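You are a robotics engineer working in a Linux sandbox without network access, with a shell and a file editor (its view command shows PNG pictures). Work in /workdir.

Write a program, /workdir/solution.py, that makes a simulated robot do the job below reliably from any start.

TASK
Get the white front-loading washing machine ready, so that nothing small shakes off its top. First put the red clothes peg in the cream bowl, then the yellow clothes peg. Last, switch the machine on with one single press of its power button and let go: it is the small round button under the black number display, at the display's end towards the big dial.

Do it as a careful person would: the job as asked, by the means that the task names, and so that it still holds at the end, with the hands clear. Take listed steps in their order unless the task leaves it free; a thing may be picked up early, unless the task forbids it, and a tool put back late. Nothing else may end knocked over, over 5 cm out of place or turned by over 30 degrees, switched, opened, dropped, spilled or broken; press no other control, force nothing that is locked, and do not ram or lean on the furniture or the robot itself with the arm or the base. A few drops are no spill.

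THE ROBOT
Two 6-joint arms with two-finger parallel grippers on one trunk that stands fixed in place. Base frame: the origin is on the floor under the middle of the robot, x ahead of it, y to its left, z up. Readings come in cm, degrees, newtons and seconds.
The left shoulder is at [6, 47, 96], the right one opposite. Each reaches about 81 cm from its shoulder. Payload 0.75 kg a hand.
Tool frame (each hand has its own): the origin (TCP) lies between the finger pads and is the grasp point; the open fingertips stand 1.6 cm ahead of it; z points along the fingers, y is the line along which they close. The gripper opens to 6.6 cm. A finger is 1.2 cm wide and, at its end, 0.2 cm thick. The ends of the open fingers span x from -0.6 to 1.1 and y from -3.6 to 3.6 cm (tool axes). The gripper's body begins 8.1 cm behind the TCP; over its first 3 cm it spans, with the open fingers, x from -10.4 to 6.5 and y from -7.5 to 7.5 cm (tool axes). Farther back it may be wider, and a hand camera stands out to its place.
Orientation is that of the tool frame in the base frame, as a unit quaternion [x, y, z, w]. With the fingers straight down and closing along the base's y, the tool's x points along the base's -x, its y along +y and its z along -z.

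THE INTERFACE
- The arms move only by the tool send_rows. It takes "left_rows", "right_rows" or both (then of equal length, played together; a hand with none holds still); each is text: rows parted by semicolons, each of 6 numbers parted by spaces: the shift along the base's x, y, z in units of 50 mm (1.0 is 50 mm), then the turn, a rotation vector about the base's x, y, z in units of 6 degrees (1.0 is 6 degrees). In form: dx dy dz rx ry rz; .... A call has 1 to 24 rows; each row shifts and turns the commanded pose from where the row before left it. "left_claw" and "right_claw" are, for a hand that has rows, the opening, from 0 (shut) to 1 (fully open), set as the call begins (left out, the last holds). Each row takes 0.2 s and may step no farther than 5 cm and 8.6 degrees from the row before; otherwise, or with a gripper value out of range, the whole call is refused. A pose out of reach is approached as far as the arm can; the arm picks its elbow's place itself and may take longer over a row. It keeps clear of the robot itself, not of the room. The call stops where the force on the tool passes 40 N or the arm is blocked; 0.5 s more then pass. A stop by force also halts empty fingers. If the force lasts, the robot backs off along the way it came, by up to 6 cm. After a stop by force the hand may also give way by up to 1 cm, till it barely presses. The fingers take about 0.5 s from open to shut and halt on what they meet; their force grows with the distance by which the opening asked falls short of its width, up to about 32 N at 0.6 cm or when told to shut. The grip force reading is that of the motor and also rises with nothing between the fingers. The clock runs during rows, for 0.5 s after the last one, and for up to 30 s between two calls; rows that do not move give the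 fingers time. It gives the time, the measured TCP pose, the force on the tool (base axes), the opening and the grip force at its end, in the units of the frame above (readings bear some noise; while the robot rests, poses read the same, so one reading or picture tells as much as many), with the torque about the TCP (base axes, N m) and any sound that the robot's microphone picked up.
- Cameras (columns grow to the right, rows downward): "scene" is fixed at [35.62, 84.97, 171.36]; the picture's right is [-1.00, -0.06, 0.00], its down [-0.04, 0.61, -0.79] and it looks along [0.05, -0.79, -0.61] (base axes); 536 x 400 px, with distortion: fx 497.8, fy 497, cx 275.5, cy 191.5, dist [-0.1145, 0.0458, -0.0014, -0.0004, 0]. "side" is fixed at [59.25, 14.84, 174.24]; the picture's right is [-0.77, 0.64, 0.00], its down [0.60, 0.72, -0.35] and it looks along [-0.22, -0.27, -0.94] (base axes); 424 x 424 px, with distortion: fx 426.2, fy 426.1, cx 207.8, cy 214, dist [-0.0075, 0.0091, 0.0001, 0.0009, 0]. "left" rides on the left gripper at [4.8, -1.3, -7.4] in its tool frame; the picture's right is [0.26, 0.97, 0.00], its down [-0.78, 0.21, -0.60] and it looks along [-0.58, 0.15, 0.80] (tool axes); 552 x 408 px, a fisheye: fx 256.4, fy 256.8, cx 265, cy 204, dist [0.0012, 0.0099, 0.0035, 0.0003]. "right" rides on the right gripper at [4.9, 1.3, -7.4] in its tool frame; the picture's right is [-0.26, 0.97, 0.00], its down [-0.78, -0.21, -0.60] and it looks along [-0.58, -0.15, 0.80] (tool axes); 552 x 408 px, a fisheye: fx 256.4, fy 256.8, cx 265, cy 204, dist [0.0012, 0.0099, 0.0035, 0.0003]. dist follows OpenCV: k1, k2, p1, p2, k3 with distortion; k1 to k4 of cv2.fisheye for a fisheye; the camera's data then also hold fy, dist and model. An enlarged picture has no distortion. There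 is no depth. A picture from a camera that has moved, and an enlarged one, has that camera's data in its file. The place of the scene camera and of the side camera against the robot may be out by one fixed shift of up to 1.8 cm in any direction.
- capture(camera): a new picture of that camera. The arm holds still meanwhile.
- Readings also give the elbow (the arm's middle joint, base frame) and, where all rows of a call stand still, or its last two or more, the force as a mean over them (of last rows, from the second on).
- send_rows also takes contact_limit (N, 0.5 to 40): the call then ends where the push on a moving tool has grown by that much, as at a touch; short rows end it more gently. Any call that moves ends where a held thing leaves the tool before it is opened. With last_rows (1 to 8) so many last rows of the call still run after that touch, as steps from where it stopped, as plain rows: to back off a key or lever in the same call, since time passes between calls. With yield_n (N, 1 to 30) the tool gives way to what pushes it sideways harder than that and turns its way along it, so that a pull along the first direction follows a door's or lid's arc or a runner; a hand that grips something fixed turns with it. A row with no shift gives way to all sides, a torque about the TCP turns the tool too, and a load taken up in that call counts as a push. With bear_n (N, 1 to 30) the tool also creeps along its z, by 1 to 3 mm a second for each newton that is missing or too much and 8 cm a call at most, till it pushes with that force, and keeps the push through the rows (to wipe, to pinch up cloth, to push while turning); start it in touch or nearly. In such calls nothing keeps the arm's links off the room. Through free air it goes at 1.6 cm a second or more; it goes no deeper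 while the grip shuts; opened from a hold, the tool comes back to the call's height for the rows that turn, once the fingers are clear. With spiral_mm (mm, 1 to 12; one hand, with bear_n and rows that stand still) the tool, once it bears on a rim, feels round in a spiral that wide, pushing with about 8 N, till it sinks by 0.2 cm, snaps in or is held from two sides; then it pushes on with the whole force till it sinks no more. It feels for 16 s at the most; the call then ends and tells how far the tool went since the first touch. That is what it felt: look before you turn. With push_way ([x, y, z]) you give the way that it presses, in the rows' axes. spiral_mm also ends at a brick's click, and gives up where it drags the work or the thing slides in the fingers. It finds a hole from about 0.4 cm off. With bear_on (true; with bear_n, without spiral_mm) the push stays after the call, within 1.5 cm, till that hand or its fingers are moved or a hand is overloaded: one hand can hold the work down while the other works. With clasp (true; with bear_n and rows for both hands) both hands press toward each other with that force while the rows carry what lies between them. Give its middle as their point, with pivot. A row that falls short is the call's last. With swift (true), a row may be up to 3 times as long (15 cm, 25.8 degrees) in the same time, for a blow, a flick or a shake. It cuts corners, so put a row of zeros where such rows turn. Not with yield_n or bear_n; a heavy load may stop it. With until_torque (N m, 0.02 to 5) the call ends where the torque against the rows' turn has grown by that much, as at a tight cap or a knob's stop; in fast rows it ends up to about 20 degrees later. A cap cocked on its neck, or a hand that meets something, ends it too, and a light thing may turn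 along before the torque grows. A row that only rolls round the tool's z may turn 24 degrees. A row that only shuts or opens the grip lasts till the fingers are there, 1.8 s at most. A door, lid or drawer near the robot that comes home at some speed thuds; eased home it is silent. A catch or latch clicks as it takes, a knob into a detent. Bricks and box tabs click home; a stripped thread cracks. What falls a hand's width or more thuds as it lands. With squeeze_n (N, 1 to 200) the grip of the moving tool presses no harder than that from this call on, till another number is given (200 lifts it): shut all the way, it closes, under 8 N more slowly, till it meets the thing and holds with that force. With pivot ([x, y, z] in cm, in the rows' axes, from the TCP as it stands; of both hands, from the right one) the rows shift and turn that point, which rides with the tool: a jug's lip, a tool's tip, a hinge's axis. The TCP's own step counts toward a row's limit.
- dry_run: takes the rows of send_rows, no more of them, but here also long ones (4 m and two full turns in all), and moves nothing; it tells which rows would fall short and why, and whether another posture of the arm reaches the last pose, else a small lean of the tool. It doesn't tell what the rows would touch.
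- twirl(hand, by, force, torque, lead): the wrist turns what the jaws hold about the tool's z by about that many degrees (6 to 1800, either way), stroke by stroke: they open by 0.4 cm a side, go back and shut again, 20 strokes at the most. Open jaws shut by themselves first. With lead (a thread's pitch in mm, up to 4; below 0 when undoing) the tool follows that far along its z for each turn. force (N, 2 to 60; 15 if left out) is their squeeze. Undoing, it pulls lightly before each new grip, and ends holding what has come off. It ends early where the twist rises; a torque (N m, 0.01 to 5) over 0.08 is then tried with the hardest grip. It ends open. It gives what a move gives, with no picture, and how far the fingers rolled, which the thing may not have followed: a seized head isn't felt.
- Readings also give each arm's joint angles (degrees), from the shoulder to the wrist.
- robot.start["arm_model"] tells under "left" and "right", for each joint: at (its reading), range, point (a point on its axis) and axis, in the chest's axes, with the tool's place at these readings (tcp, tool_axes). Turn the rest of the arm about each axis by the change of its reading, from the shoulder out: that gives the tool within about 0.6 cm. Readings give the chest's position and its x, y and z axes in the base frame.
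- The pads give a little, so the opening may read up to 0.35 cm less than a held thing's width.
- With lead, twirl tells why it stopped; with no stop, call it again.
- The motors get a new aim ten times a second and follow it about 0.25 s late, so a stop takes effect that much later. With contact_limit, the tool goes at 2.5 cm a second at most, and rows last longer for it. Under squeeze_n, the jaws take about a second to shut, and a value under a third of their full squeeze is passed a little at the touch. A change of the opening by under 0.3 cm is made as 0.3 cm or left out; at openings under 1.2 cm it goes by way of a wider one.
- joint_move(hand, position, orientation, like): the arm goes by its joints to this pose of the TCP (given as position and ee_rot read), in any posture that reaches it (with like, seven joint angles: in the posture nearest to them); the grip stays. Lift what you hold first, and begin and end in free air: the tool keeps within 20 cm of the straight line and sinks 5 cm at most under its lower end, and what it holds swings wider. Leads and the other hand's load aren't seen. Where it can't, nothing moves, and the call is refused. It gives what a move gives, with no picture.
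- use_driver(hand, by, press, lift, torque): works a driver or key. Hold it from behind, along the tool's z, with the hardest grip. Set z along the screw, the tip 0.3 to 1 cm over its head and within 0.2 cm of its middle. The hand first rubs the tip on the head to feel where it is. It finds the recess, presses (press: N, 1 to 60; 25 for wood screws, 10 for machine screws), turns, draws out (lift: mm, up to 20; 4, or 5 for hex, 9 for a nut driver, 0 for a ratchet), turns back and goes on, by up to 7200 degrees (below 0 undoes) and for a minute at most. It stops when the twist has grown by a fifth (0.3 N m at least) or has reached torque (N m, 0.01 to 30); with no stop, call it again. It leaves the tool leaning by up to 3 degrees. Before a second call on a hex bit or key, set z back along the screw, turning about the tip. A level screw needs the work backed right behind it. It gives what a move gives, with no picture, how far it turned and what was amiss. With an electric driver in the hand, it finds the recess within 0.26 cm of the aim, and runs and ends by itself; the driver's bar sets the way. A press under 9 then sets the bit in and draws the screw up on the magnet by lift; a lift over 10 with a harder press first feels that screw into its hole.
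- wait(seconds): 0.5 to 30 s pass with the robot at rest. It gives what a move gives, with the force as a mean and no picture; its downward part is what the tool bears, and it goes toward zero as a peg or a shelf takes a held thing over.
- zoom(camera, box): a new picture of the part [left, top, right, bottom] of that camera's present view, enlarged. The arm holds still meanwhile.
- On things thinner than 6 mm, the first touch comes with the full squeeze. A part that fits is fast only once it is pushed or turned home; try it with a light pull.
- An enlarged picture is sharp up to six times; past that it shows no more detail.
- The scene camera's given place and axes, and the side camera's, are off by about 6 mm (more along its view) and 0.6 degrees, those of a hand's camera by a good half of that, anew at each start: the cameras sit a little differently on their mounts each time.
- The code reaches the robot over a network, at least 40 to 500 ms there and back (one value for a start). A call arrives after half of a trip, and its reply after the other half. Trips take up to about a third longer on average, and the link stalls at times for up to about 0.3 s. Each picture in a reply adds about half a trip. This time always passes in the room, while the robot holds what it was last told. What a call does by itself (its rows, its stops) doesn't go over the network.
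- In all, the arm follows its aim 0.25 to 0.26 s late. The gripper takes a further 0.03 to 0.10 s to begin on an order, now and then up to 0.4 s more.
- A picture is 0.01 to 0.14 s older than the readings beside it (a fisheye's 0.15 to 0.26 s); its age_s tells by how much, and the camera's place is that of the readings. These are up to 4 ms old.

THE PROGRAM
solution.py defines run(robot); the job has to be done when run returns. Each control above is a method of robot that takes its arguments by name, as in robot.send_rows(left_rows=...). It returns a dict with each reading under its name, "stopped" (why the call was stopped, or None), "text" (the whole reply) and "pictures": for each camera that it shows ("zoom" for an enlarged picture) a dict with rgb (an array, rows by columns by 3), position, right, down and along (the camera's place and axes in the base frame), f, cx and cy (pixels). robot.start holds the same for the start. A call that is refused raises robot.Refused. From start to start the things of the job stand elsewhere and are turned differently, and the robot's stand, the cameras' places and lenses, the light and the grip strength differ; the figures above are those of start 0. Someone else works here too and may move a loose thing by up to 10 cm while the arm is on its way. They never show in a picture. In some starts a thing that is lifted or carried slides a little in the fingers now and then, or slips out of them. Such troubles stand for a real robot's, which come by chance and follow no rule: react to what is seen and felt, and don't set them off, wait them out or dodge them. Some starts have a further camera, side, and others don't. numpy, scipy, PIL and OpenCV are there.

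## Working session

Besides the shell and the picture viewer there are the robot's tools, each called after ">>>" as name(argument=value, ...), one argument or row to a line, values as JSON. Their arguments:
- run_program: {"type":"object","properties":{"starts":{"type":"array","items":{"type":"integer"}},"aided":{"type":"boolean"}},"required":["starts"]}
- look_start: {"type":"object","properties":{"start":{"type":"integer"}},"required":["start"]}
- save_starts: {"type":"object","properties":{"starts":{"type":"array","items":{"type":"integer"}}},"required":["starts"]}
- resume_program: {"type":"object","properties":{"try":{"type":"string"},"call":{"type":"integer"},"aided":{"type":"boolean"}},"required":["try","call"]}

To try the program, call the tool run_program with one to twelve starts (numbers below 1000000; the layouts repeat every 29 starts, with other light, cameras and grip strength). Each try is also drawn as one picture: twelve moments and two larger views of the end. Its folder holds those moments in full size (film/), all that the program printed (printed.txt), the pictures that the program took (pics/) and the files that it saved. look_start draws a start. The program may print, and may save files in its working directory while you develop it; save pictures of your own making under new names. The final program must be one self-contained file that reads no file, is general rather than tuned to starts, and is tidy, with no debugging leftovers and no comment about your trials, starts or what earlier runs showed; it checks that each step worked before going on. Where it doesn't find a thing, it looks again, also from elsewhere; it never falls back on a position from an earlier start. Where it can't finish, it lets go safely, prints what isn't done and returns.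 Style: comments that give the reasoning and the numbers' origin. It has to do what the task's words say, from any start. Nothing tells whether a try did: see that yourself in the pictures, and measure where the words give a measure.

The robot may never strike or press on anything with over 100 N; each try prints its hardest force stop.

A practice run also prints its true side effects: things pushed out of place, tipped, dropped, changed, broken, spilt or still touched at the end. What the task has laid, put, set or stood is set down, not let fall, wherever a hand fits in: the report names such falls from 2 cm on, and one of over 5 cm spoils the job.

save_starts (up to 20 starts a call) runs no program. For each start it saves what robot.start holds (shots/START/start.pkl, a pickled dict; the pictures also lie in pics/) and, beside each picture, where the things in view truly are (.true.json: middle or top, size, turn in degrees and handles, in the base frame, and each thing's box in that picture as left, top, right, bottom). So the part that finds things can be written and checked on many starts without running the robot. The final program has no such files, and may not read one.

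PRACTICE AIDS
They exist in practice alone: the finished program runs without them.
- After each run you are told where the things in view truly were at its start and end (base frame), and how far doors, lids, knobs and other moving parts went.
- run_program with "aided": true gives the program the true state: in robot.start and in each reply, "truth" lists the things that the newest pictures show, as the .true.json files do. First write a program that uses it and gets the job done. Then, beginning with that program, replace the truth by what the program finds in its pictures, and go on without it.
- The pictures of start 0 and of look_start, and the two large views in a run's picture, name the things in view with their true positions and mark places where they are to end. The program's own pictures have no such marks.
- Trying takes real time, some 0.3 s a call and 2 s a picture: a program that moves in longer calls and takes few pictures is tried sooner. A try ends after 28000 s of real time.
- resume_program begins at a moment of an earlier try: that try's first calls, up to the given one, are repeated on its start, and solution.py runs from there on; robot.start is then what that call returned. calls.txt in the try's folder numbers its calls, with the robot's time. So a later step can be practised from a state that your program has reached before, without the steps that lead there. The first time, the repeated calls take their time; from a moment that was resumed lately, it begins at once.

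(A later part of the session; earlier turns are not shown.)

```bash
cd /workdir; cat dev/src/30_arm*
```

```text
# ---------------------------------------------------------------- the arm

def camera_shift(view, tool, gap):
    """How far the hand camera sits from its given place (tool axes), by its view of the fingers."""
    corners = TIP_OUTLINE + [0, gap / 2, 0]
    edges = np.vstack([sides_of(corners[::-1]), sides_of(corners * [1, -1, 1])])
    return -align_dark(view, tool.place(edges)) @ tool.axes


class Arm:
    """One arm with its hand camera. Its poses are true ones, as far as it is calibrated."""

    def __init__(self, robot, side):
        self.robot, self.side, self.shoulder = robot, side, SHOULDERS[side]
        self.offsets = np.zeros(6)  # true joint angles less those read
        self.sightings, self.touches = [], []  # what the offsets are fitted to
        self.held = NOTHING  # points of what the fingers hold, in the tool frame
        self.clicks = 0
        self.astray = False  # whether rows fell short, which leaves the command unsure
        self._read(robot.start)
        self.command = self.reading
        self.mount = camera_shift(View(robot.start["pictures"][side]), self.reading, self.gap)

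    def _read(self, reply):
        axes = Rotation.from_quat(reply[f"{self.side}_ee_rot"]).as_matrix()
        self.reading = Pose(np.array(reply[f"{self.side}_position"], float), axes)
        self.gap = reply[f"{self.side}_finger_gap"]
        self.clicks += "click" in str(reply.get("heard"))
        self.reply = reply

    def wrist(self, pose):
        return pose.position - HAND * pose.axes[..., 2]

    def elbow(self, pose):
        """The elbow is up, in the upright plane through the shoulder and the wrist."""
        along = unit(self.wrist(pose) - self.shoulder)
        span = min(self.stretch(pose), UPPER_ARM + FOREARM - 0.05)
        ahead = (span ** 2 + UPPER_ARM ** 2 - FOREARM ** 2) / (2 * span)
        return self.shoulder + ahead * along + np.sqrt(UPPER_ARM ** 2 - ahead ** 2) * unit(UP - along[2] * along)

    def stretch(self, pose):
        return np.linalg.norm(self.wrist(pose) - self.shoulder)

    def wrist_bend(self, pose):
        """How far the fingers point below or beside the forearm. Bent straight upwards counts
        as not bent, since the forearm can't roll over far enough to pass that way."""
        forearm = unit(self.wrist(pose) - self.elbow(pose))
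        across = unit(np.cross(UP, forearm))
        aside, below = np.array([across, np.cross(across, forearm)]) @ pose.axes[:, 2]
        return np.degrees(np.hypot(aside, max(below, 0)))

    def joints(self, pose):
        """Axis and a point on it for each joint, with the tool at the pose."""
        elbow, wrist = self.elbow(pose), self.wrist(pose)
        across = unit(np.cross(UP, wrist - self.shoulder))
        forearm, fingers = unit(wrist - elbow), pose.axes[:, 2]
        return [(UP, self.shoulder), (across, self.shoulder), (across, elbow),
                (forearm, wrist), (unit(np.cross(forearm, fingers)), wrist), (fingers, wrist)]

    def correction(self, joints, offsets):
        """The rigid move from where the hand is read to where it is."""
        move = Pose(np.zeros(3), np.eye(3))
        for (axis, point), angle in zip(joints, offsets):
            matrix = turn(axis * angle)
            move = move.carry(Pose(point - matrix @ point, matrix))
        return move

    def true_pose(self, reading):
        return self.correction(self.joints(reading), self.offsets).carry(reading)

    @property
    def pose(self):
        return self.true_pose(self.reading)

    def command_for(self, pose):
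        """The reading at which the hand truly has this pose."""
        command = pose
        for _ in range(3):
            result = self.true_pose(command)
            command = Pose(command.position + pose.position - result.position,
                           turn(turn_between(result.axes, pose.axes)) @ command.axes)
        return command

    def within_reach(self, pose, reach=EASY_REACH):
        """The pose, drawn back level towards the shoulder if the wrist is beyond this reach."""
        span = self.wrist(pose) - self.shoulder
        excess = np.linalg.norm(flat(span)) - np.sqrt(reach ** 2 - span[2] ** 2)
        return pose.shifted(-max(excess, 0) * unit(flat(span)))

    def swung(self, pose, rotation_vector):
        """The pose, turned about the shoulder."""
        return Pose(self.shoulder, turn(rotation_vector)).carry(pose.shifted(-self.shoulder))

    def outline(self, pose, gap):
        """Points on the hand and on what it holds."""
        return pose.place(np.vstack([hand_points(gap), self.held]))

    def lowest(self, pose):
        return self.outline(pose, self.gap)[:, 2].min()

    def sag(self, pose):
        """How far friction and weight leave the hand below its command while the shoulder lifts
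        the arm. It was measured as 2.3 cm at 52 cm from the shoulder, and 4 cm at 72."""
        return 0.085 * max(apart(pose.position, self.shoulder) - 25, 10)

    def path(self, start, end, shares):
        """Poses between two. The hand swings round the shoulder as the arm's first joint does,
        and it turns by way of facing outwards, since the wrist can't follow round the back."""
        def taken_apart(pose):
            azimuth = heading_of(pose.position - self.shoulder)
            heading = azimuth + wrap(hand_heading(pose) - azimuth)
            place = turn([0, 0, -azimuth]) @ (pose.position - self.shoulder)
            return np.r_[azimuth, heading, place], turn([0, 0, -heading]) @ pose.axes

        (first, axes), (last, last_axes) = taken_apart(start), taken_apart(end)
        tipping, poses = turn_between(axes, last_axes), []
        for share in shares:
            azimuth, heading, *place = first + share * (last - first)
            poses.append(Pose(self.shoulder + turn([0, 0, azimuth]) @ place,
                              turn([0, 0, heading]) @ turn(share * tipping) @ axes))
        return poses

    def course(self, stops):
        """Where the hand will be, every 2 cm or 12 degrees, when it is sent through these poses.
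        The sag builds up while the elbow rises, as it also does when the hand draws back."""
        last, sag = self.true_pose(self.command), self.command.position[2] - self.reading.position[2]
        for stop in stops:
            count = 2 + int(np.linalg.norm(stop.position - last.position) / 2
                            + np.linalg.norm(turn_between(last.axes, stop.axes)) / 12)
            for pose in self.path(last, stop, np.arange(1, count + 1) / count):
                rise = 2.5 * (self.elbow(pose) - self.elbow(last)) + 0.5 * (pose.position - last.position)
                last, sag = pose, np.clip(sag + rise[2], 0.8, self.sag(pose))
                yield pose.shifted(-sag * UP)

    def _send(self, poses, gap=None, **options):
        """Play commanded poses as rows."""
        if gap is not None:
            options[f"{self.side}_claw"] = gap / FULL_GAP
        for first in range(0, len(poses), 24):
            batch = [self.command, *poses[first:first + 24]]
            rows = [np.r_[(b.position - a.position) / 5, turn_between(a.axes, b.axes) / 6]
                    for a, b in zip(batch, batch[1:])]
            text = ";".join(" ".join(f"{value:.5f}" for value in row) for row in rows)
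            self._read(self.robot.send_rows(**{f"{self.side}_rows": text}, **options))
            short = "out of reach" in self.reply["text"]
            self.astray |= short
            if short or self.reply["stopped"]:
                self.command = self.reading  # either drops the old command
                raise Trouble(f"the {self.side} arm was stopped ({self.reply['stopped'] or 'out of reach'})")
            self.command = batch[-1]

    def _glide(self, commands, step, gap=None):
        """Start and stop gently at each command, at most `step` cm and twice as many degrees a row."""
        poses = [self.command]
        for command in commands:
            command = self.within_reach(command, UPPER_ARM + FOREARM - 0.15)
            probe = self.path(poses[-1], command, np.linspace(0, 1, 9))
            length = 8 * max(max(np.linalg.norm(b.position - a.position),
                                 np.linalg.norm(turn_between(a.axes, b.axes)) / 2)
                             for a, b in zip(probe, probe[1:]))
            count = 1 + int(np.pi / 2 * length / step)
            shares = (1 - np.cos(np.pi * np.arange(1, count + 1) / count)) / 2
            # A last row stands still, since the arm and its pictures are a quarter of a second late.
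            poses += self.path(poses[-1], command, np.r_[shares, 1])
        self._send(poses[1:], gap)

    def move(self, *poses, step=3.0, gap=None):
        """Go through the poses. Friction leaves the hand a little short of each, and sagging."""
        self._glide([self.command_for(pose) for pose in poses], step, gap)

    def start_afresh(self, pose):
        """Go to the pose by the joints. That sets the command anew, and frees a wrist that has
        got straight or rolled over."""
        self.command, self.astray = self.command_for(self.within_reach(pose)), False
        self._read(self.robot.joint_move(
            hand=self.side, position=self.command.position.tolist(),
            orientation=Rotation.from_matrix(self.command.axes).as_quat().tolist(),
            like=[*self.reply[f"{self.side}_joint angles"][:4], 0, 45, 0]))

    def rise_to(self, height):
        """Swing up about the shoulder until the hand and its load are about this high, and draw
        back if the arm is stretched. Friction reads highest when the shoulder lifts while a nearly
        straight elbow bends. So the elbow first straightens a little, and then bends in one row."""
        lack = max(height - self.lowest(self.pose), 0)
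        stretched = self.stretch(self.command) > EASY_REACH + 0.6
        if lack > 1 or stretched:
            slack = max(self.sag(self.pose) + self.reading.position[2] - self.command.position[2], 0)
            angle = np.degrees((lack + slack) / apart(self.pose.position, self.shoulder))
            raised = self.swung(self.command, -angle * self.joints(self.command)[1][0])
            self._glide([raised.shifted(0.4 * unit(self.wrist(raised) - self.shoulder))], 1.5)
        if stretched:
            self._send([self.within_reach(self.command, EASY_REACH - 1.5)] * 2)

    def advance(self, shift, step=1.0):
        """Shift the command. Tells how the fingertips moved."""
        before = self.pose.place(TIP)
        self._glide([self.command.shifted(shift)], step)
        return self.pose.place(TIP) - before

    def approach(self, pose, run_up, within=0.15, gap=None):
        """Come exactly onto the line of a straight run-up to the pose, and along it to its end.

        Where friction leaves a joint depends on the way it came, so small corrections go
        astray. But the same run-up gives the same miss, which the next one can allow for,
        and further steps in its direction are followed truly. Going a little too far is let
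        pass, since taking it back would put slack into the joints."""
        command, way = self.command_for(pose), unit(run_up)
        for _ in range(4):
            self._glide([command.shifted(-run_up), command], 1.5, gap)
            miss = pose.place(TIP) - self.pose.place(TIP)
            miss -= np.clip(miss @ way, -0.7, 0) * way
            if np.linalg.norm(miss) < within:
                break
            command = command.shifted(miss)
        if np.linalg.norm(miss) > 0.8 or np.linalg.norm(turn_between(self.pose.axes, pose.axes)) > 12:
            raise Trouble(f"the {self.side} arm does not get to its aim")

    def set_gap(self, gap, **options):
        self._send([self.command] * 5, gap, **options)

    def look(self):
        return self._view(self.robot.capture(camera=self.side)["pictures"][self.side])

    def zoom(self, view, spot, radius):
        """An enlarged picture of so many cm round a spot of the present view."""
        size = np.array(view.rgb.shape[1::-1])
        half = view.focal[0] * np.arctan2(radius, np.linalg.norm(spot - view.camera.position))
        middle = np.clip(view.project(spot), 0, size)
        box = np.r_[np.maximum(middle - half, 0), np.minimum(middle + half, size)].astype(int)
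        return self._view(self.robot.zoom(camera=self.side, box=box.tolist())["pictures"]["zoom"])

    def _view(self, picture):
        view = View(picture)
        view.joints = self.joints(self.reading)
        view.read_camera = view.camera.shifted(self.reading.axes @ self.mount)
        view.camera = self.camera_of(view, self.offsets)
        for part in (finger_points(self.gap, -1), finger_points(self.gap, 1), self.held):
            points = self.pose.place(part)
            ahead = points[view.camera.local(points)[:, 2] > 1.5]
            if len(ahead):
                hull = cv2.convexHull(view.project(ahead).astype(np.int32))
                cv2.fillConvexPoly(view.clear, hull, 0)
        return view

    def camera_of(self, view, offsets):
        return self.correction(view.joints, offsets).carry(view.read_camera)

    def note_sighting(self, name, view, seen, marks):
        """Keep the rays to points of a thing. `marks` has their true heights and distances."""
        self.sightings.append((name, view, unit(view.camera.local(seen)), marks))

    def note_touch(self, point):
        """Keep that this point of the tool is now on the machine's top."""
        self.touches.append((self.joints(self.reading), self.reading.place(point)))

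    def _misfits(self, offsets):
        misfits, known = [], {}
        for name, view, rays, marks in self.sightings:
            camera = self.camera_of(view, offsets)
            rays = rays @ camera.axes.T
            steepness = np.maximum(-rays[:, 2], 0.1)
            ranges = (camera.position[2] - marks[:, 2]) / steepness
            points = camera.position + rays * ranges[:, None]
            # 0.2 cm of backlash and a pixel or two, which count for more in a slanting view.
            doubt = np.mean((0.2 + 0.005 * ranges) / steepness)
            misfits.append((pdist(points) - pdist(marks)) / (0.5 * doubt))
            middle, heading = points.mean(axis=0), heading_of(points[0] - points[-1])
            earlier = known.setdefault(name, [])
            for old_middle, old_heading, old_doubt in earlier:
                shift = np.r_[(middle - old_middle)[:2], wrap(heading - old_heading, 180) / 8]
                misfits.append(shift / np.hypot(doubt, old_doubt) / len(earlier) ** 0.25)
            earlier.append((middle, heading, doubt))
        for joints, point in self.touches:
            misfits.append([(self.correction(joints, offsets).place(point)[2] - TOP) / 0.15])
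        return np.concatenate(misfits + [0.3 * offsets / JOINT_DOUBT] * 11)

    def calibrate(self, *views):
        """Fit the joints' offsets so that each thing has its size and stays in its place from
        view to view. A thing that someone has moved gives outliers, which the loss ignores.
        The priors are split up, so that the loss leaves them whole."""
        for scale in (3.0, 1.0):
            self.offsets = least_squares(self._misfits, self.offsets, loss="cauchy", f_scale=scale,
                                         ftol=1e-4, max_nfev=20).x
        for view in views:
            view.camera = self.camera_of(view, self.offsets)
```

```bash
cd /workdir; cat dev/src/40_sight*
```

```text
# ---------------------------------------------------------------- finding things

def patches(view, mask, least_area):
    """The convex outlines, in pixels, of those patches of a mask that are seen whole."""
    hidden = cv2.erode(view.clear, np.ones((9, 9)), borderValue=0) == 0
    count, labels, stats, _ = cv2.connectedComponentsWithStats(mask.astype(np.uint8) & view.clear)
    cut = set(labels[hidden])
    for label in range(1, count):
        if stats[label, cv2.CC_STAT_AREA] >= least_area and label not in cut:
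            yield cv2.convexHull(cv2.findNonZero((labels == label).astype(np.uint8)))[:, 0].astype(float)


def fit_shape(view, outline, corners, guess, eaten):
    """The pose near the guess in which a convex shape has this outline, and the misfit in cm.
    Outlines are compared by how far they reach in sixteen directions. The guess's height and
    uprightness count only a little, since the camera's own may be wrong. `eaten` is how
    many pixels blur and glare take off the outline."""
    rays = view.rays(outline)
    frame = np.linalg.svd(rays, full_matrices=False)[2]  # line of sight, length, breadth
    frame *= np.sign(frame[0] @ rays[0])

    def flatten(vectors):
        local = vectors @ frame.T
        return local[:, 1:] / local[:, :1]

    def posed(change):
        return Pose(guess.position + change[:3], turn(change[3:]) @ guess.axes)

    def misfits(change):
        points = posed(change).place(corners) - view.camera.position
        beyond = (flatten(points) @ directions).max(axis=0) - reaches
        return np.r_[beyond * distance, change[2:5] * [0.04, 0.03, 0.03]]

    circle = level(np.arange(0, 360, 22.5))[:, :2]
    directions = unit(circle / (np.ptp(flatten(rays), axis=0) + 1e-6)).T
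    reaches = (flatten(rays) @ directions).max(axis=0) + eaten / view.focal[0]
    distance = np.linalg.norm(guess.position - view.camera.position)
    fit = least_squares(misfits, np.zeros(6), method="lm", x_scale=[1, 1, 1, 8, 8, 8], ftol=1e-3)
    return posed(fit.x), np.sqrt(np.mean(fit.fun ** 2))


def long_way(points):
    """Heading of the direction in which points on a level spread most."""
    return heading_of(np.linalg.svd(points - points.mean(axis=0), full_matrices=False)[2][0])


def colourfulness(view, colour):
    """For each pixel, how strongly it has the colour, whatever its brightness."""
    red, green, blue = np.moveaxis(cv2.GaussianBlur(view.rgb.astype(np.float32), (0, 0), 0.6), 2, 0)
    lead = {"red": red - np.maximum(green, blue) - np.maximum(green - blue, 0),
            "yellow": (np.minimum(red, green) - blue) * (green > 0.55 * red) * (red > 0.9 * green),
            "green": green - np.maximum(red, blue)}[colour]
    return lead / (np.maximum(np.maximum(red, green), blue) + 35)


def on_machine(points):
    """Whether points lie in the part of the room where the machine's top can be."""
    away = flat(points - SHOULDERS["right"])
    radius, azimuth = np.linalg.norm(away, axis=-1), np.degrees(np.arctan2(away[..., 1], away[..., 0]))
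    return (radius > 25) & (radius < 92) & (azimuth > 0) & (azimuth < 65)


def shows_peg(view, strength, peg):
    """Whether a good part of a peg in this pose is in full colour. A peg's strength is 0.42 or
    more even in glare, that of the bowl under a warm lamp about 0.3."""
    pixels = view.project(peg.place(grid([3.2, 0.4, 0], 0.2)))
    return np.mean(view.sample(strength, pixels) > 0.35) > 0.3


def find_peg(view, colour):
    """The pose of the peg of this colour, if it is seen whole on the machine's top.
    Lamps tint the cream bowl and glare bleaches the pegs, so several thresholds are tried
    and the patch that has a peg's shape best is taken."""
    strength, best, least = colourfulness(view, colour), None, 0.22
    for threshold in (0.25, 0.33, 0.41):
        mask = cv2.morphologyEx(np.uint8(strength > threshold), cv2.MORPH_CLOSE, np.ones((5, 5)))
        for outline in patches(view, mask, 40):
            points = view.on_level(outline, PEG_LEVEL)
            centre = (points.max(axis=0) + points.min(axis=0)) / 2
            if not (on_machine(centre) and 4.5 < pdist(points).max() < 14):
                continue
            for about, roll in product((0, 180), (0, 90)):  # one that has fallen may lie on its back
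                guess = Pose(centre, turn([0, 0, long_way(points) + about]) @ turn([roll, 0, 0]))
                peg, misfit = fit_shape(view, outline, PEG, guess, eaten=1.5)
                misfit += 0.05 * bool(roll)
                if misfit < least and view.rays(outline)[:, 2].max() < -0.2 and shows_peg(view, strength, peg):
                    best, least = peg, misfit
    return best


def bowl_scores(view, centres, width):
    """How well a bowl at each place explains the picture: 1 if all along its outline
    it is creamier (more green than blue) than what lies `width` cm outside."""
    circle = level(np.arange(0, 360, 10))
    body = np.vstack([radius * circle + height * UP for radius, height in BOWL_PROFILE])
    pixels = view.project(centres[:, None] + body)
    outward = unit(circle[:, :2] / np.ptp(pixels, axis=1, keepdims=True))
    farthest = np.argmax(pixels @ outward.transpose(0, 2, 1), axis=1)
    outline = np.take_along_axis(pixels, farthest[..., None], axis=1)
    widths = width * view.focal[0] / np.linalg.norm(centres - view.camera.position, axis=1)
    step = outward * np.clip(widths, 1.5, 25)[:, None, None]
    red, green, blue = np.moveaxis(view.rgb.astype(np.float32), 2, 0)
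    cream = np.maximum(np.minimum(red, green) - blue, 0) / np.percentile(green, 90)
    cream = cv2.GaussianBlur(cream, (0, 0), np.clip(np.median(widths) / 3, 0.8, 4))
    gain = view.sample(cream, outline - step) - view.sample(cream, outline + step)
    return np.nansum(np.tanh(gain / 0.07), axis=1) / len(circle)


def find_bowl(view, near, span):
    """The middle of the bowl's foot within `span` of a place, and its score."""
    centre = flat(near) + TOP * UP
    for span, step, width in ((span, 1.2, 1.0), (1.6, 0.4, 0.5), (0.45, 0.15, 0.25)):
        centres = centre + grid([span, span, 0], step)
        scores = bowl_scores(view, centres, width) * on_machine(centres)
        centre = centres[np.argmax(scores)]
    return centre, scores.max()


def find_carton(view):
    """Points of the top that the green powder carton stands on or hides, a centimetre apart."""
    mask = cv2.morphologyEx(np.uint8(colourfulness(view, "green") > 0.12) & view.clear,
                            cv2.MORPH_OPEN, np.ones((3, 3)))
    points = view.on_level(np.argwhere(mask)[:, ::-1], TOP)
    return np.unique(np.round(points[on_machine(points)]), axis=0)


def find_display(view):
    """The panel's frame, by the black display, or None."""
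    grey = view.grey()
    surround = cv2.morphologyEx(grey, cv2.MORPH_CLOSE, np.ones((61, 61)))
    middle, best, least = DISPLAY.mean(axis=0), None, 0.13
    for outline in patches(view, (grey < 0.5 * surround) & (surround > 70), 400):
        points = view.on_level(outline, BUTTON_LEVEL + middle[2])
        centre = (points.max(axis=0) + points.min(axis=0)) / 2
        if not 8 < pdist(points).max() < 30 or np.linalg.norm(centre - view.camera.position) > 60:
            continue
        sight = heading_of(centre - view.camera.position)
        axes = turn([0, 0, sight + wrap(long_way(points) + 90 - sight, 180)])
        panel, misfit = fit_shape(view, outline, DISPLAY, Pose(centre - axes @ middle, axes), eaten=0.7)
        if misfit < least and abs(panel.position[2] - BUTTON_LEVEL) < 5:
            best, least = panel, misfit
    return best
```

```bash
cd /workdir; cat dev/src/50_pegs*
```

```text
# ---------------------------------------------------------------- the machine's top

def around_right(radius, azimuth, height, tilt, veer=0):
    """A pose by its distance and azimuth from the right shoulder."""
    place = flat(SHOULDERS["right"]) + radius * level(azimuth) + height * UP
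    return Pose(place, tool_axes(azimuth + veer, tilt))


def azimuth_of(place):
    return heading_of(place - SHOULDERS["right"])


# Looks over the top, from postures unlike enough to tell the joints' offsets apart. They are
# high enough for a hand that is 3 cm off, and higher still only beside the cupboard.
SURVEY = [around_right(38, 45, 106, 15), around_right(44, 48, 101, 40, -35),
          around_right(45, 38, 103, 47, 0), around_right(44, 27, 99, 35, 25),
          around_right(47, 22, 99, 50, -5)]
FURTHER_SURVEY = [around_right(52, 28, 98, 25, -20), around_right(52, 42, 99, 35, 15),
                  around_right(60, 42, 100, 45, 0), around_right(60, 20, 99, 45, 0),
                  around_right(34, 36, 98, 20, -15)]


class Worktop:
    """What the right arm knows of the things on the machine, and how it gets about among them."""

    def __init__(self, arm):
        self.arm = arm
        self.bowl, self.in_bowl = None, []
        self.drawn = 0  # how far the hand has drawn the bowl to the right
        self.pegs = {}  # colour to pose, of those that are known to lie on the top
        self.moves = dict.fromkeys(COLOURS, 0)  # sightings are compared only between a peg's moves
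        self.views, self.carton = [], None
        self.spots = []  # where pegs were taken: places that are surely on the machine
        self.barred = []  # the hand's axes of grasps that the arm could not get to
        self.laid = set()  # the pegs that were laid down to be taken in a better way
        self.taken_with = None  # the hand's axes at the last grasp
        self.grip = None  # the fingers' gap with the held peg where the arm takes it to be

    def forget(self, colour):
        self.pegs.pop(colour, None)
        self.moves[colour] += 1

    def observe(self, colours=COLOURS):
        """Look, calibrate on the pegs, and bring the places up to date. Tells which were seen."""
        arm, view, seen = self.arm, self.arm.look(), {}
        for colour in colours:
            peg = None if colour in self.in_bowl else find_peg(view, colour)
            if peg is None or self.bowl is not None and apart(peg.position, self.bowl) < BOWL_PROFILE[0, 0]:
                continue
            close = arm.zoom(view, peg.position, 6.0)  # blur shortens a peg in the plain picture
            peg = find_peg(close, colour)
            if peg is not None:
                ends = close.project(peg.place(PEG_ENDS))
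                middle = close.on_level(ends, PEG_LEVEL).mean(axis=0)
                if self.bowl is not None and colour in self.pegs and apart(middle, self.pegs[colour].position) > 3:
                    self.forget(colour)
                arm.note_sighting((colour, self.moves[colour]), close, peg.place(PEG_ENDS),
                                  PEG_ENDS + PEG_LEVEL * UP)
                seen[colour] = close, ends
        self.views = self.views[-7:] + [view]
        arm.calibrate(*self.views, *(close for close, _ in seen.values()))
        for colour, (close, ends) in seen.items():
            mouth, tail = close.on_level(ends, PEG_LEVEL)
            self.pegs[colour] = Pose((mouth + tail) / 2, turn([0, 0, heading_of(mouth - tail)]))
        carton = np.vstack([find_carton(view) for view in self.views])
        self.carton = cKDTree(carton[:, :2]) if len(carton) else None
        if self.bowl is not None:
            self.follow_bowl(view)
        return seen

    def shows_in_place(self, colour):
        """Whether the last view has the peg's colour at its known place, though it may be partly hidden."""
        view = self.views[-1]
        return shows_peg(view, colourfulness(view, colour), self.pegs[colour])

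    def follow_bowl(self, view):
        """Tells whether this view shows that someone has moved the bowl, and notes where to.
        A far find is left aside: it is out of the hand's way, and its distance is unsure."""
        bowl, score = find_bowl(view, self.bowl, 11)
        moved = (score > 0.4 and apart(bowl, view.camera.position) < 28
                 and find_bowl(view, self.bowl, 1.2)[1] < 0.6 * score)
        if moved: print("   follow", (bowl - self.bowl)[:2], round(score, 2), round(find_bowl(view, self.bowl, 1.2)[1], 2))  #DBG
        if moved:
            self.bowl = bowl
        return moved

    def check_bowl(self):
        """A last look before the hand goes down to the bowl."""
        if self.follow_bowl(self.arm.look()):
            raise Trouble("the bowl has been moved")

    def guess_bowl(self, views):
        """The bowl's rough place, from whichever picture shows it best, the scene camera's too."""
        scene = View(self.arm.robot.capture(camera="scene")["pictures"]["scene"])
        middle = around_right(68, 30, TOP, 0).position
        self.bowl = max((find_bowl(view, middle, 28) for view in [scene, *views]), key=lambda find: find[1])[0]

    def survey(self):
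        for pose in SURVEY:
            (self.arm.move if self.bowl is None else self.travel)(pose, gap=FULL_GAP)
            self.observe()
        self.guess_bowl(self.views)
        self.sight_bowl()

    def search(self, colour):
        """Look from place after place until the peg is found."""
        for pose in SURVEY[::-1] + FURTHER_SURVEY:
            with suppress(Trouble):  # a place that the hand can't get to is left out
                self.travel(pose, FULL_GAP)
            if colour in self.observe():
                return
        raise Trouble(f"the {colour} peg was not found")

    def before_bowl(self, distance, height=4.5):
        """A pose that looks into the bowl, with the fingertips and their load so high over its rim.
        It veers where that keeps the arm off the cupboard or the carton."""
        poses = []
        for veer in (0, -15, 15, -30, 30, -45):
            heading = azimuth_of(self.bowl) + veer
            pose = tip_at(self.bowl - distance * level(heading), tool_axes(heading, 42))
            poses.append(self.arm.within_reach(self.over_rim(pose, height)))
        return max(poses, key=lambda pose: min(self.room_aloft(pose, FULL_GAP), 0.5))

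    def over_rim(self, pose, height):
        return pose.shifted((RIM_LEVEL + height - self.arm.lowest(pose)) * UP)

    def above(self, pose):
        """Where the hand stops before it goes down to this pose. The arm is no more stretched there."""
        return self.arm.within_reach(self.over_rim(pose, 2.5), max(self.arm.stretch(pose), EASY_REACH))

    def sight_bowl(self):
        """Measure the bowl from just in front of it, and go after it if it is elsewhere."""
        gap = None if len(self.arm.held) else FULL_GAP
        for azimuth in (22, 34, 18, 42, 28):
            self.travel(self.before_bowl(6), gap)
            bowl, score = find_bowl(self.arm.look(), self.bowl, 13)
            shift = apart(bowl, self.bowl)
            if score < 0.4 or shift > 2.5: print("bowl", self.bowl[:2], bowl[:2], round(score, 2))  #DBG
            # A held peg hides much of the outline, so less will do right where the bowl was.
            if score < (0.15 if shift < 1.5 else 0.35):
                with suppress(Trouble):  # step back, but keep a held peg over the machine
                    self.travel(self.over_rim(around_right(52, azimuth, TOP, 40), 5), gap)
                self.guess_bowl([self.arm.look()])
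                continue
            self.bowl = bowl
            if shift < 3:
                return
        raise Trouble("the bowl was not found")

    def shows_in_bowl(self, colour):
        """Look into the bowl for a patch of the colour that stands out from the bowl's own."""
        floor = grid([5, 5, 0], 0.2)
        floor = floor[np.linalg.norm(floor, axis=1) < 5] + 1.2 * UP
        for look in ((3.5, 4.5), (6, 8)):  # from the second, the near wall hides none of the floor
            with suppress(Trouble):
                self.travel(self.before_bowl(*look), FULL_GAP)
            view = self.arm.look()
            if self.follow_bowl(view):
                self.sight_bowl()
                view = self.arm.look()
            strength = view.sample(colourfulness(view, colour), view.project(self.bowl + floor))
            strength = strength[np.isfinite(strength)]
            area = 0.2 ** 2 * np.sum(strength > max(np.median(strength) + 0.14, 0.3)) if len(strength) else 0
            print("in", colour[0], round(area, 1), np.percentile(strength, [50, 85, 97]) if colour == "yellow" and len(strength) else "")  #DBG
            if area > 2:  # a peg shows about 8 square cm
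                return True
        return False

    def carton_room(self, points):
        """How near the points come to the carton, whose place is known to about 1.2 cm."""
        low = points[points[:, 2] < TOP + CARTON_HEIGHT + 2, :2]
        return np.inf if self.carton is None else self.carton.query(low)[0].min(initial=np.inf) - 1.2

    def room_on_top(self, points, but):
        """How near the points come to the carton, the pegs (but one) or the bowl's outside,
        which overhangs its foot."""
        heights = points[:, 2] - TOP
        wall = np.interp(heights, BOWL_PROFILE[:, 1], BOWL_PROFILE[:, 0])
        aside = np.linalg.norm(flat(points - self.bowl), axis=1) - wall
        rooms = [np.maximum(aside, heights - BOWL_HEIGHT).min(), self.carton_room(points)]
        return min(rooms + [(np.abs(peg.local(points)) - PEG.max(axis=0)).max(axis=1).min()
                            for colour, peg in self.pegs.items() if colour != but])

    def depth_in_bowl(self, points):
        """How far the points can sink into the bowl and stay 0.3 to 0.4 cm clear of it,
        and of a peg that lies in it."""
        radius = np.linalg.norm(flat(points - self.bowl), axis=-1)
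        floor = np.maximum(np.interp(radius + 0.4, *BOWL_INSIDE.T), BOWL_INSIDE[0, 1] + len(self.in_bowl))
        return np.min(points[..., 2] - TOP - floor * (radius < BOWL_RADIUS + 0.4), axis=-1) - 0.3

    def cupboard_room(self, pose):
        """By how much the hand, the forearm (3.5 cm in radius) and the upper arm pass the cupboard.
        The upper arm is an L of 30 and 6 cm, whose short leg is 5.5 cm in radius."""
        def distance(points):
            before = CUPBOARD_ASIDE - (points - arm.shoulder) @ level(CUPBOARD_HEADING - 90)
            return np.hypot(np.maximum(before, 0), np.maximum(CUPBOARD_LEVEL - points[:, 2], 0)).min()

        arm = self.arm
        elbow = arm.elbow(pose)
        across = unit(np.cross(UP, elbow - arm.shoulder))
        corner = arm.shoulder + 30 / UPPER_ARM * turn(-11.3 * across) @ (elbow - arm.shoulder)
        return min(distance(pose.place(HAND_BODY)), distance(np.linspace(elbow, arm.wrist(pose), 16)) - 3.5,
                   distance(np.linspace(corner, elbow, 4)) - 5.5)

    def room_aloft(self, pose, gap):
        """The room that a travelling hand has beyond its margins. It stays higher than the
        bowl's rim everywhere, since someone may have put the bowl anywhere. A lack of
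        4 degrees in the wrist's bend counts as one of a centimetre."""
        points = self.arm.outline(pose, gap)
        return min(points[:, 2].min() - RIM_LEVEL - 0.8, self.carton_room(points) - 0.6,
                   self.cupboard_room(pose) - 2.0, (self.arm.wrist_bend(pose) - 0.7 * LEAST_BEND) / 4)

    def ways_to(self, pose):
        """The stops of ways to the pose, the plainest first."""
        arm = self.arm
        ends = [arm.true_pose(arm.command), pose]
        yield [pose]
        for back, lift in product((0, 8, 16), (0, 2, 4, 6, -2)):  # rise, draw back, go across and down
            height = max(end.position[2] for end in ends) + lift
            over = [end.shifted((height - end.position[2]) * UP - back * level(azimuth_of(end.position)))
                    for end in ends]
            yield [arm.within_reach(stop, max(EASY_REACH, arm.stretch(end)))
                   for stop, end in zip(over, ends)] + [pose]
        for share, out in product((0.5, 0.25, 0.75), (5, 10)):  # bow outwards, which keeps the elbow low
            between = arm.path(*ends, [share])[0]
            yield [arm.within_reach(between.shifted(out * level(azimuth_of(between.position)))), pose]
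        for azimuth in (30, 36, 42):  # swing out from under the cupboard, and change posture there
            yield [arm.swung(end, max(azimuth - azimuth_of(end.position), 0) * UP) for end in ends] + [pose]

    def free_way(self, pose, gap):
        """The stops of the plainest free way to the pose."""
        arm = self.arm
        gap, tried = max(gap or 0, arm.gap), []
        for stops in self.ways_to(pose):
            room = min(self.room_aloft(step, gap) for step in arm.course(stops))
            if room >= 0:
                return stops
            tried.append((room, stops))
        # Where no way is roomy, the best will do if it uses up only part of the margins.
        most = max(room for room, _ in tried)
        if most < min(self.room_aloft(arm.pose, gap) - 1.0, -0.9):
            raise Trouble("there is no free way for the right hand")
        return next(stops for room, stops in tried if room > most - 0.15)

    def travel(self, pose, gap=None):
        """Go to the pose by a free way. Where the arm is so stretched that friction alone
        can stop it, it sets out again twice."""
        arm = self.arm
        for tries_left in (2, 1, 0):
            try:
                if arm.astray:
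                    place = arm.pose.position
                    arm.start_afresh(self.over_rim(Pose(place, tool_axes(azimuth_of(place), 35)), 4))
                arm.rise_to(RIM_LEVEL + 2)
                return arm.move(*self.free_way(pose, gap), gap=gap)
            except Trouble:
                if not tries_left or arm.stretch(arm.reading) < EASY_REACH - 1:
                    raise


# ---------------------------------------------------------------- the pegs

LOW_HOVER, HIGH_HOVER = 4.0, 8.5
RELEASE_GAP = 2.2  # lets the peg's tail through
SPOILING_FALL = 5.0
MOST_FALL = SPOILING_FALL - 1.3  # a peg's fall into the bowl is foreseen to within 1 cm


class Grasp(NamedTuple):
    """A way to take a peg, apart from where that lies."""
    along: float  # from the peg's middle towards its mouth
    twist: float  # the hand's heading less the peg's
    tilt: float
    lean: float
    gap: float
    way_out: np.ndarray  # the hand's shift for each cm of height; it comes in the same way

    def pose(self, peg):
        """With the fingertips on the top."""
        axes = tool_axes(heading_of(peg.axes[:, 0]) + self.twist, self.tilt, self.lean)
        pose = tip_at(peg.position + self.along * peg.axes[:, 0], axes, PINCH)
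        return pose.shifted((TOP - pose.place(lowest_tip(axes, self.gap))[2]) * UP)

    def hover(self, peg, height):
        """Above the peg's middle, and so far back that it is in the picture, clear of the fingers."""
        pose = self._replace(along=0).pose(peg)
        back = 0.75 * flat(pose.axes[:, 2]) / pose.axes[2, 2]
        return pose.shifted(height * (UP + back) + LOW_HOVER * flat(self.way_out))


def lowest_tip(axes, gap):
    corners = np.array([(x, side * gap / 2, TIP[2]) for x in (-0.1, 0.89) for side in (-1, 1)])
    return corners[np.argmin(corners @ axes[2])]


def ends_of(corners):
    """The middles of a peg's mouth and tail."""
    return corners.reshape(2, 4, 3).mean(axis=1)


def peg_in_hand(pose, grasp, peg):
    """The peg's corners in the tool frame. The shut fingers have turned it square to them."""
    way = unit(np.cross(pose.axes[:, 1], UP))
    way *= np.sign(way @ peg.axes[:, 0])
    height = pose.place(lowest_tip(pose.axes, grasp.gap))[2] + 0.5
    middle = flat(pose.place(PINCH)) - grasp.along * way + height * UP
    return pose.local(Pose(middle, turn([0, 0, heading_of(way)])).place(PEG))


class Releases:
    """The poses in reach that have the fingers as deep in the bowl as they go. The farther the
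    bowl, the more the hand has to tilt, and the sooner the fingers' undersides near the rim."""

    def __init__(self, top):
        self.top, arm, found = top, top.arm, []
        for tilt, veer, beyond in product(range(20, 77, 2), (0, -17, 17), np.arange(-4, 3.3, 0.4)):
            heading = azimuth_of(top.bowl) + veer
            pose = tip_at(top.bowl + beyond * level(heading) + 10 * UP, tool_axes(heading, tilt))
            points = pose.place(hand_points(RELEASE_GAP))
            pose = pose.shifted(-top.depth_in_bowl(points) * UP)
            # The wrist loses some of its bend when the arm draws back from there.
            if (arm.stretch(pose) < FULL_REACH and arm.wrist_bend(pose) > LEAST_BEND + 3
                    and top.carton_room(points) > 0.5 and top.cupboard_room(top.above(pose)) > 1.5):
                found.append((*pose, 0.01 * abs(veer) + 0.2 * max(arm.stretch(pose) - EASY_REACH, 0)))
        if not found:
            raise Trouble("the bowl is out of reach")
        self.positions, self.axes, self.dislikes = map(np.array, zip(*found))

    def best(self, held):
        """The pose that has a held peg lowest and well inside, and how far its middle then falls."""
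        points = self.positions[:, None] + held @ self.axes.transpose(0, 2, 1)
        lifts = np.maximum(-self.top.depth_in_bowl(points), 0)
        falls = points[..., 2].mean(axis=1) + lifts - (PEG_LEVEL + BOWL_INSIDE[0, 1])
        widest = np.linalg.norm(flat(points - self.top.bowl), axis=-1).max(axis=1)
        falls += 10 * (widest > BOWL_RADIUS)  # an end out there could fall beside the bowl
        best = np.argmin(falls + self.dislikes + 0.15 * widest + 3 * np.maximum(widest - 6.2, 0))
        return Pose(self.positions[best] + lifts[best] * UP, self.axes[best]), falls[best]


def grasp_options(top, colour):
    """Grasps with what speaks against each, the plainest first. Best is square across the
    spring, since squeezing the tail opens the peg. But for a far bowl, a peg taken by its end
    with the hand upright hangs lower when the hand tilts. A far peg that lies crosswise
    has to be taken askew: the fingers straighten it as they shut, but slip off if near an end."""
    peg, releases, options = top.pegs[colour], Releases(top), []
    # From under the bowl's overhang, the way out slants away from the bowl.
    slant = np.clip((11 - apart(peg.position, top.bowl)) / 5, 0, 0.7)
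    way_out = UP + slant * unit(flat(peg.position - top.bowl))
    for (along, dislike), about, tilt in product(
            ((0.5, 0), (1.5, 4), (2.4, 10), (-1.0, 40), (-2.4, 80)), (0, 180), range(0, 51, 5)):
        square = Grasp(along, about, tilt, 0, 3.8, way_out)
        fall = releases.best(peg_in_hand(square.pose(peg), square, peg))[1]
        if colour not in top.laid:  # a grasp that is much worse is mended by a second one
            fall = min(fall, MOST_FALL + 0.4)
        dislike += 0.15 * abs(tilt - 30) + 14 * max(fall - 1.4, 0) + 25 * max(fall - 3.2, 0)
        for skew, lean, tight in product(range(-50, 51, 5), (0, -6, 6, -12, 12), (0, 0.8)):
            veer = wrap(heading_of(peg.axes[:, 0]) + about + skew - azimuth_of(peg.position))
            if abs(veer) < 100 and abs(along) + 0.05 * abs(skew) < 3.05:
                grasp = Grasp(along, about + skew, tilt, lean, 3.8 + 0.03 * abs(skew) - tight, way_out)
                options.append((dislike + abs(skew) + 2.5 * abs(lean) + 10 * tight + 0.1 * abs(veer), grasp))
    return sorted(options, key=lambda option: option[0])


def choose_grasp(top, colour):
    """The best grasp that is in reach and has room, or None."""
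    arm, peg = top.arm, top.pegs[colour]
    best, least = None, np.inf
    for cost, grasp in grasp_options(top, colour):
        if cost >= least:
            break
        pose = grasp.pose(peg)
        stretch = arm.stretch(pose.shifted(LOW_HOVER * grasp.way_out))
        cost += 8 * max(stretch - EASY_REACH, 0)
        cost += 30 * sum(np.linalg.norm(turn_between(axes, pose.axes)) < 25 for axes in top.barred)
        if cost >= least or stretch > FULL_REACH + 0.3 or pose.place(HAND_BODY)[:, 2].min() < TOP + 0.8:
            continue
        high, low = arm.within_reach(grasp.hover(peg, HIGH_HOVER)), grasp.hover(peg, LOW_HOVER)
        if min(map(arm.wrist_bend, (pose, low, high))) < LEAST_BEND:
            continue
        stages = [pose.shifted(height * grasp.way_out) for height in (0, 2, LOW_HOVER)] + [low]
        room = min(top.room_on_top(np.vstack([arm.outline(stage, grasp.gap) for stage in stages]), colour),
                   top.room_on_top(arm.outline(high, FULL_GAP), colour) - 0.3)
        cost += 60 * max(0.9 - room, 0)
        if cost < least and room > 0.1 and top.cupboard_room(high) > 1.5:
            best, least = grasp, cost
    return best


def draw_bowl(top, distance):
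    """Pinch the right side of the rim, and slide the bowl so far to the right."""
    arm, heading = top.arm, azimuth_of(top.bowl)
    right = level(heading - 90)
    # 1.5 cm under the rim, the wall is 6.65 cm from the middle and leans out by 15 degrees.
    wall = top.bowl + 6.65 * right + level(heading) + (BOWL_HEIGHT - 1.5) * UP
    poses = [tip_at(wall, tool_axes(heading, tilt, 15)) for tilt in range(30, 56, 5)]
    pose = min(poses, key=lambda pose: max(arm.stretch(pose), EASY_REACH - 0.5))
    if arm.stretch(pose) > FULL_REACH:
        raise Trouble("the bowl's rim is out of reach")
    top.travel(top.above(pose), 3.2)
    top.check_bowl()
    arm.approach(pose, -3 * UP, 0.5)
    arm.set_gap(0, squeeze_n=8)
    print("   rim", arm.gap, distance)  #DBG
    start = arm.pose.position
    try:
        if arm.gap < 0.2:  # half of the wall's thickness
            raise Trouble("the fingers missed the bowl's rim")
        for _ in range(2):  # friction leaves the first go a centimetre short
            arm.advance((distance - (arm.pose.position - start) @ right) * right)
    finally:
        drawn = (arm.pose.position - start) @ right
        top.bowl, top.drawn = top.bowl + drawn * right, top.drawn + drawn
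        arm.set_gap(3.2, squeeze_n=200)
    top.sight_bowl()


def make_room(top, colour):
    """A far peg right behind the bowl can't be taken. So slide the bowl aside, where that helps,
    to the right, since the carton and the machine's front edge are on the left.
    Tells the grasp that there then is."""
    for distance in (6, 9, 12) if top.drawn < 3 else ():
        trial = copy(top)
        trial.bowl = top.bowl + distance * level(azimuth_of(top.bowl) - 90)
        clear = all(apart(peg.position, trial.bowl) > BOWL_RADIUS + 3.6 for peg in top.pegs.values())
        if clear and choose_grasp(trial, colour):
            draw_bowl(top, distance)
            if grasp := choose_grasp(top, colour):
                return grasp
            break
    raise Trouble(f"the {colour} peg can't be reached")


def hover_over(top, colour):
    """Come down over the peg by looks, so that it is followed if someone moves it."""
    arm, close = top.arm, False
    for _ in range(7):
        expected = top.pegs[colour]
        if not close:
            grasp = choose_grasp(top, colour) or make_room(top, colour)
            bowl = top.bowl
            print("grasp", colour[0], expected.position[:2].round(1), round(heading_of(expected.axes[:, 0])), np.r_[grasp[:5]].round(1).tolist(), round(np.linalg.norm(grasp.way_out[:2]), 1))  #DBG
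            high = arm.within_reach(grasp.hover(expected, HIGH_HOVER))
            try:
                top.travel(high, FULL_GAP)
            except Trouble:
                top.barred.append(high.axes)
                raise
        else:
            arm.approach(grasp.hover(expected, LOW_HOVER), -3 * UP, 0.6, grasp.gap)
        if colour not in top.observe([colour]) and not top.shows_in_place(colour):
            raise Trouble(f"the {colour} peg is no longer where it was")
        peg = top.pegs[colour]
        turned = wrap(heading_of(peg.axes[:, 0]) - heading_of(expected.axes[:, 0]))
        still = apart(peg.position, expected.position) < 1.2 and abs(turned) < 10 and top.bowl is bowl
        if close and still:
            return grasp
        close = still
    raise Trouble(f"the {colour} peg does not stay in place")


def feel_for_top(arm, tip, way_out):
    """Go down in steps, which in free air are followed to within 0.05 cm, until they fall short.
    Tells whether they did."""
    lost = 0
    while arm.pose.place(tip)[2] > TOP - 1.0:
        lost = max(0, lost + 0.25 + arm.advance(-0.3 * way_out)[2])
        if lost > 0.22:
            arm.advance(lost * UP)
            return True
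    return False


def take(top, colour):
    arm = top.arm
    grasp = hover_over(top, colour)
    peg = top.pegs[colour]
    pose = grasp.pose(peg)
    tip = lowest_tip(pose.axes, grasp.gap)
    top.forget(colour)
    try:
        arm.approach(pose.shifted(1.3 * grasp.way_out), -3 * grasp.way_out, 0.2)
        touched = feel_for_top(arm, tip, grasp.way_out)
        arm.set_gap(0)
        print("   shut", arm.gap, touched, arm.pose.place(tip) - pose.place(tip))  #DBG
        if not 0.65 < arm.gap < 2.1:  # a sound grasp near the mouth reads 0.8
            arm.set_gap(grasp.gap)
            raise Trouble(f"the fingers got no good hold of the {colour} peg")
        if touched:
            arm.note_touch(tip)
        arm.held, top.grip = peg_in_hand(arm.pose, grasp, peg), arm.gap
        arm.calibrate()
        top.spots.append(peg.position)
        top.taken_with = arm.pose.axes
    finally:
        arm.advance(3 * grasp.way_out)
    check_hold(top, colour)


def check_hold(top, colour):
    """The peg is a wedge, so the fingers' gap tells how far it has slid along itself.
    Allows for that, and tells whether it has. The gap reads to 0.05 cm."""
    arm = top.arm
    if arm.gap < EMPTY_GAP:
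        arm.held = NOTHING
        raise Trouble(f"the {colour} peg slipped out")
    if abs(arm.gap - top.grip) < 0.1:
        return False
    mouth, tail = ends_of(arm.held)
    print("   slid", top.grip, arm.gap)  #DBG
    arm.held, top.grip = arm.held + (arm.gap - top.grip) / PEG_TAPER * unit(mouth - tail), arm.gap
    return True


def lay_down(top):
    """Lay the held peg on a near, free spot, with its mouth pointing outwards as far as may be.
    There it can be taken by that end with the hand upright. Tells its pose."""
    arm, options = top.arm, []
    mouth, tail = ends_of(arm.held)
    for spot, angle in product(top.spots, range(0, 360, 10)):
        pose = tip_at(spot, turn([0, 0, angle]) @ top.taken_with, (mouth + tail) / 2)
        heading, azimuth = heading_of(pose.axes @ (mouth - tail)), azimuth_of(spot)
        if (abs(wrap(hand_heading(pose) - azimuth)) < 100
                and arm.stretch(pose) < FULL_REACH and arm.wrist_bend(pose) > LEAST_BEND
                and top.room_on_top(arm.outline(pose, RELEASE_GAP), None) > 0.3
                and top.room_aloft(top.above(pose), RELEASE_GAP) > 0):
            cost = apart(spot, arm.shoulder) + 0.1 * abs(wrap(heading - azimuth))
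            options.append((cost, pose, Pose(spot, turn([0, 0, heading]))))
    for _, pose, peg in sorted(options, key=lambda option: option[0]):
        with suppress(Trouble):
            top.travel(top.above(pose))
            break
    else:
        raise Trouble("there is no room to lay the peg down")
    top.check_bowl()
    arm.approach(pose.shifted(1.3 * UP), -3 * UP, 0.5)
    feel_for_top(arm, arm.held[np.argmin(arm.held @ pose.axes[2])], UP)
    let_go(arm)
    print("laid", peg.position[:2], round(heading_of(peg.axes[:, 0])))  #DBG
    return peg


def let_go(arm):
    arm.set_gap(RELEASE_GAP)
    arm.held = NOTHING


def set_in_bowl(top, colour):
    arm = top.arm
    pose, fall = Releases(top).best(arm.held)
    if fall > SPOILING_FALL + 1:
        raise Trouble(f"the bowl is too far to set the {colour} peg down in it")
    print("release", round(pose.place(arm.held)[:, 2].mean() - TOP, 1), "tilt", round(np.degrees(np.arccos(-pose.axes[2, 2]))), round(arm.stretch(pose), 1))  #DBG
    top.travel(top.above(pose))
    top.check_bowl()
    if check_hold(top, colour):
        raise Trouble(f"the {colour} peg has slid in the fingers")
    # This run-up goes round the shoulder, and so does not stretch the arm further.
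    span = arm.wrist(pose) - arm.shoulder
    down = unit(np.cross(np.cross(UP, span), span))
    arm.approach(pose.shifted(-2 * down), 3 * down, 0.4)
    arm.advance(((pose.position - arm.pose.position) @ down) * down)
    if np.linalg.norm(arm.pose.place(TIP) - pose.place(TIP)) > 0.7: print("   at", arm.pose.place(TIP) - pose.place(TIP))  #DBG
    let_go(arm)


def bring(top, colour):
    """Get the peg into the fingers and before the bowl. Tells how far it would fall into that."""
    if not len(top.arm.held):
        if colour not in top.pegs:
            top.search(colour)
        take(top, colour)
    top.sight_bowl()
    check_hold(top, colour)
    return Releases(top).best(top.arm.held)[1]


def put_away(top, colour, attempt):
    """Get the peg into the bowl. Later attempts begin by finding out where it has got to."""
    arm = top.arm
    if attempt:
        top.forget(colour)
        if arm.gap < EMPTY_GAP:
            arm.held = NOTHING
        if not len(arm.held) and top.shows_in_bowl(colour):
            return
    if bring(top, colour) > MOST_FALL and attempt < 4:
        top.pegs[colour] = lay_down(top)
        top.laid.add(colour)
        bring(top, colour)
    set_in_bowl(top, colour)
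    if not top.shows_in_bowl(colour):
        raise Trouble(f"the {colour} peg does not show in the bowl")
```

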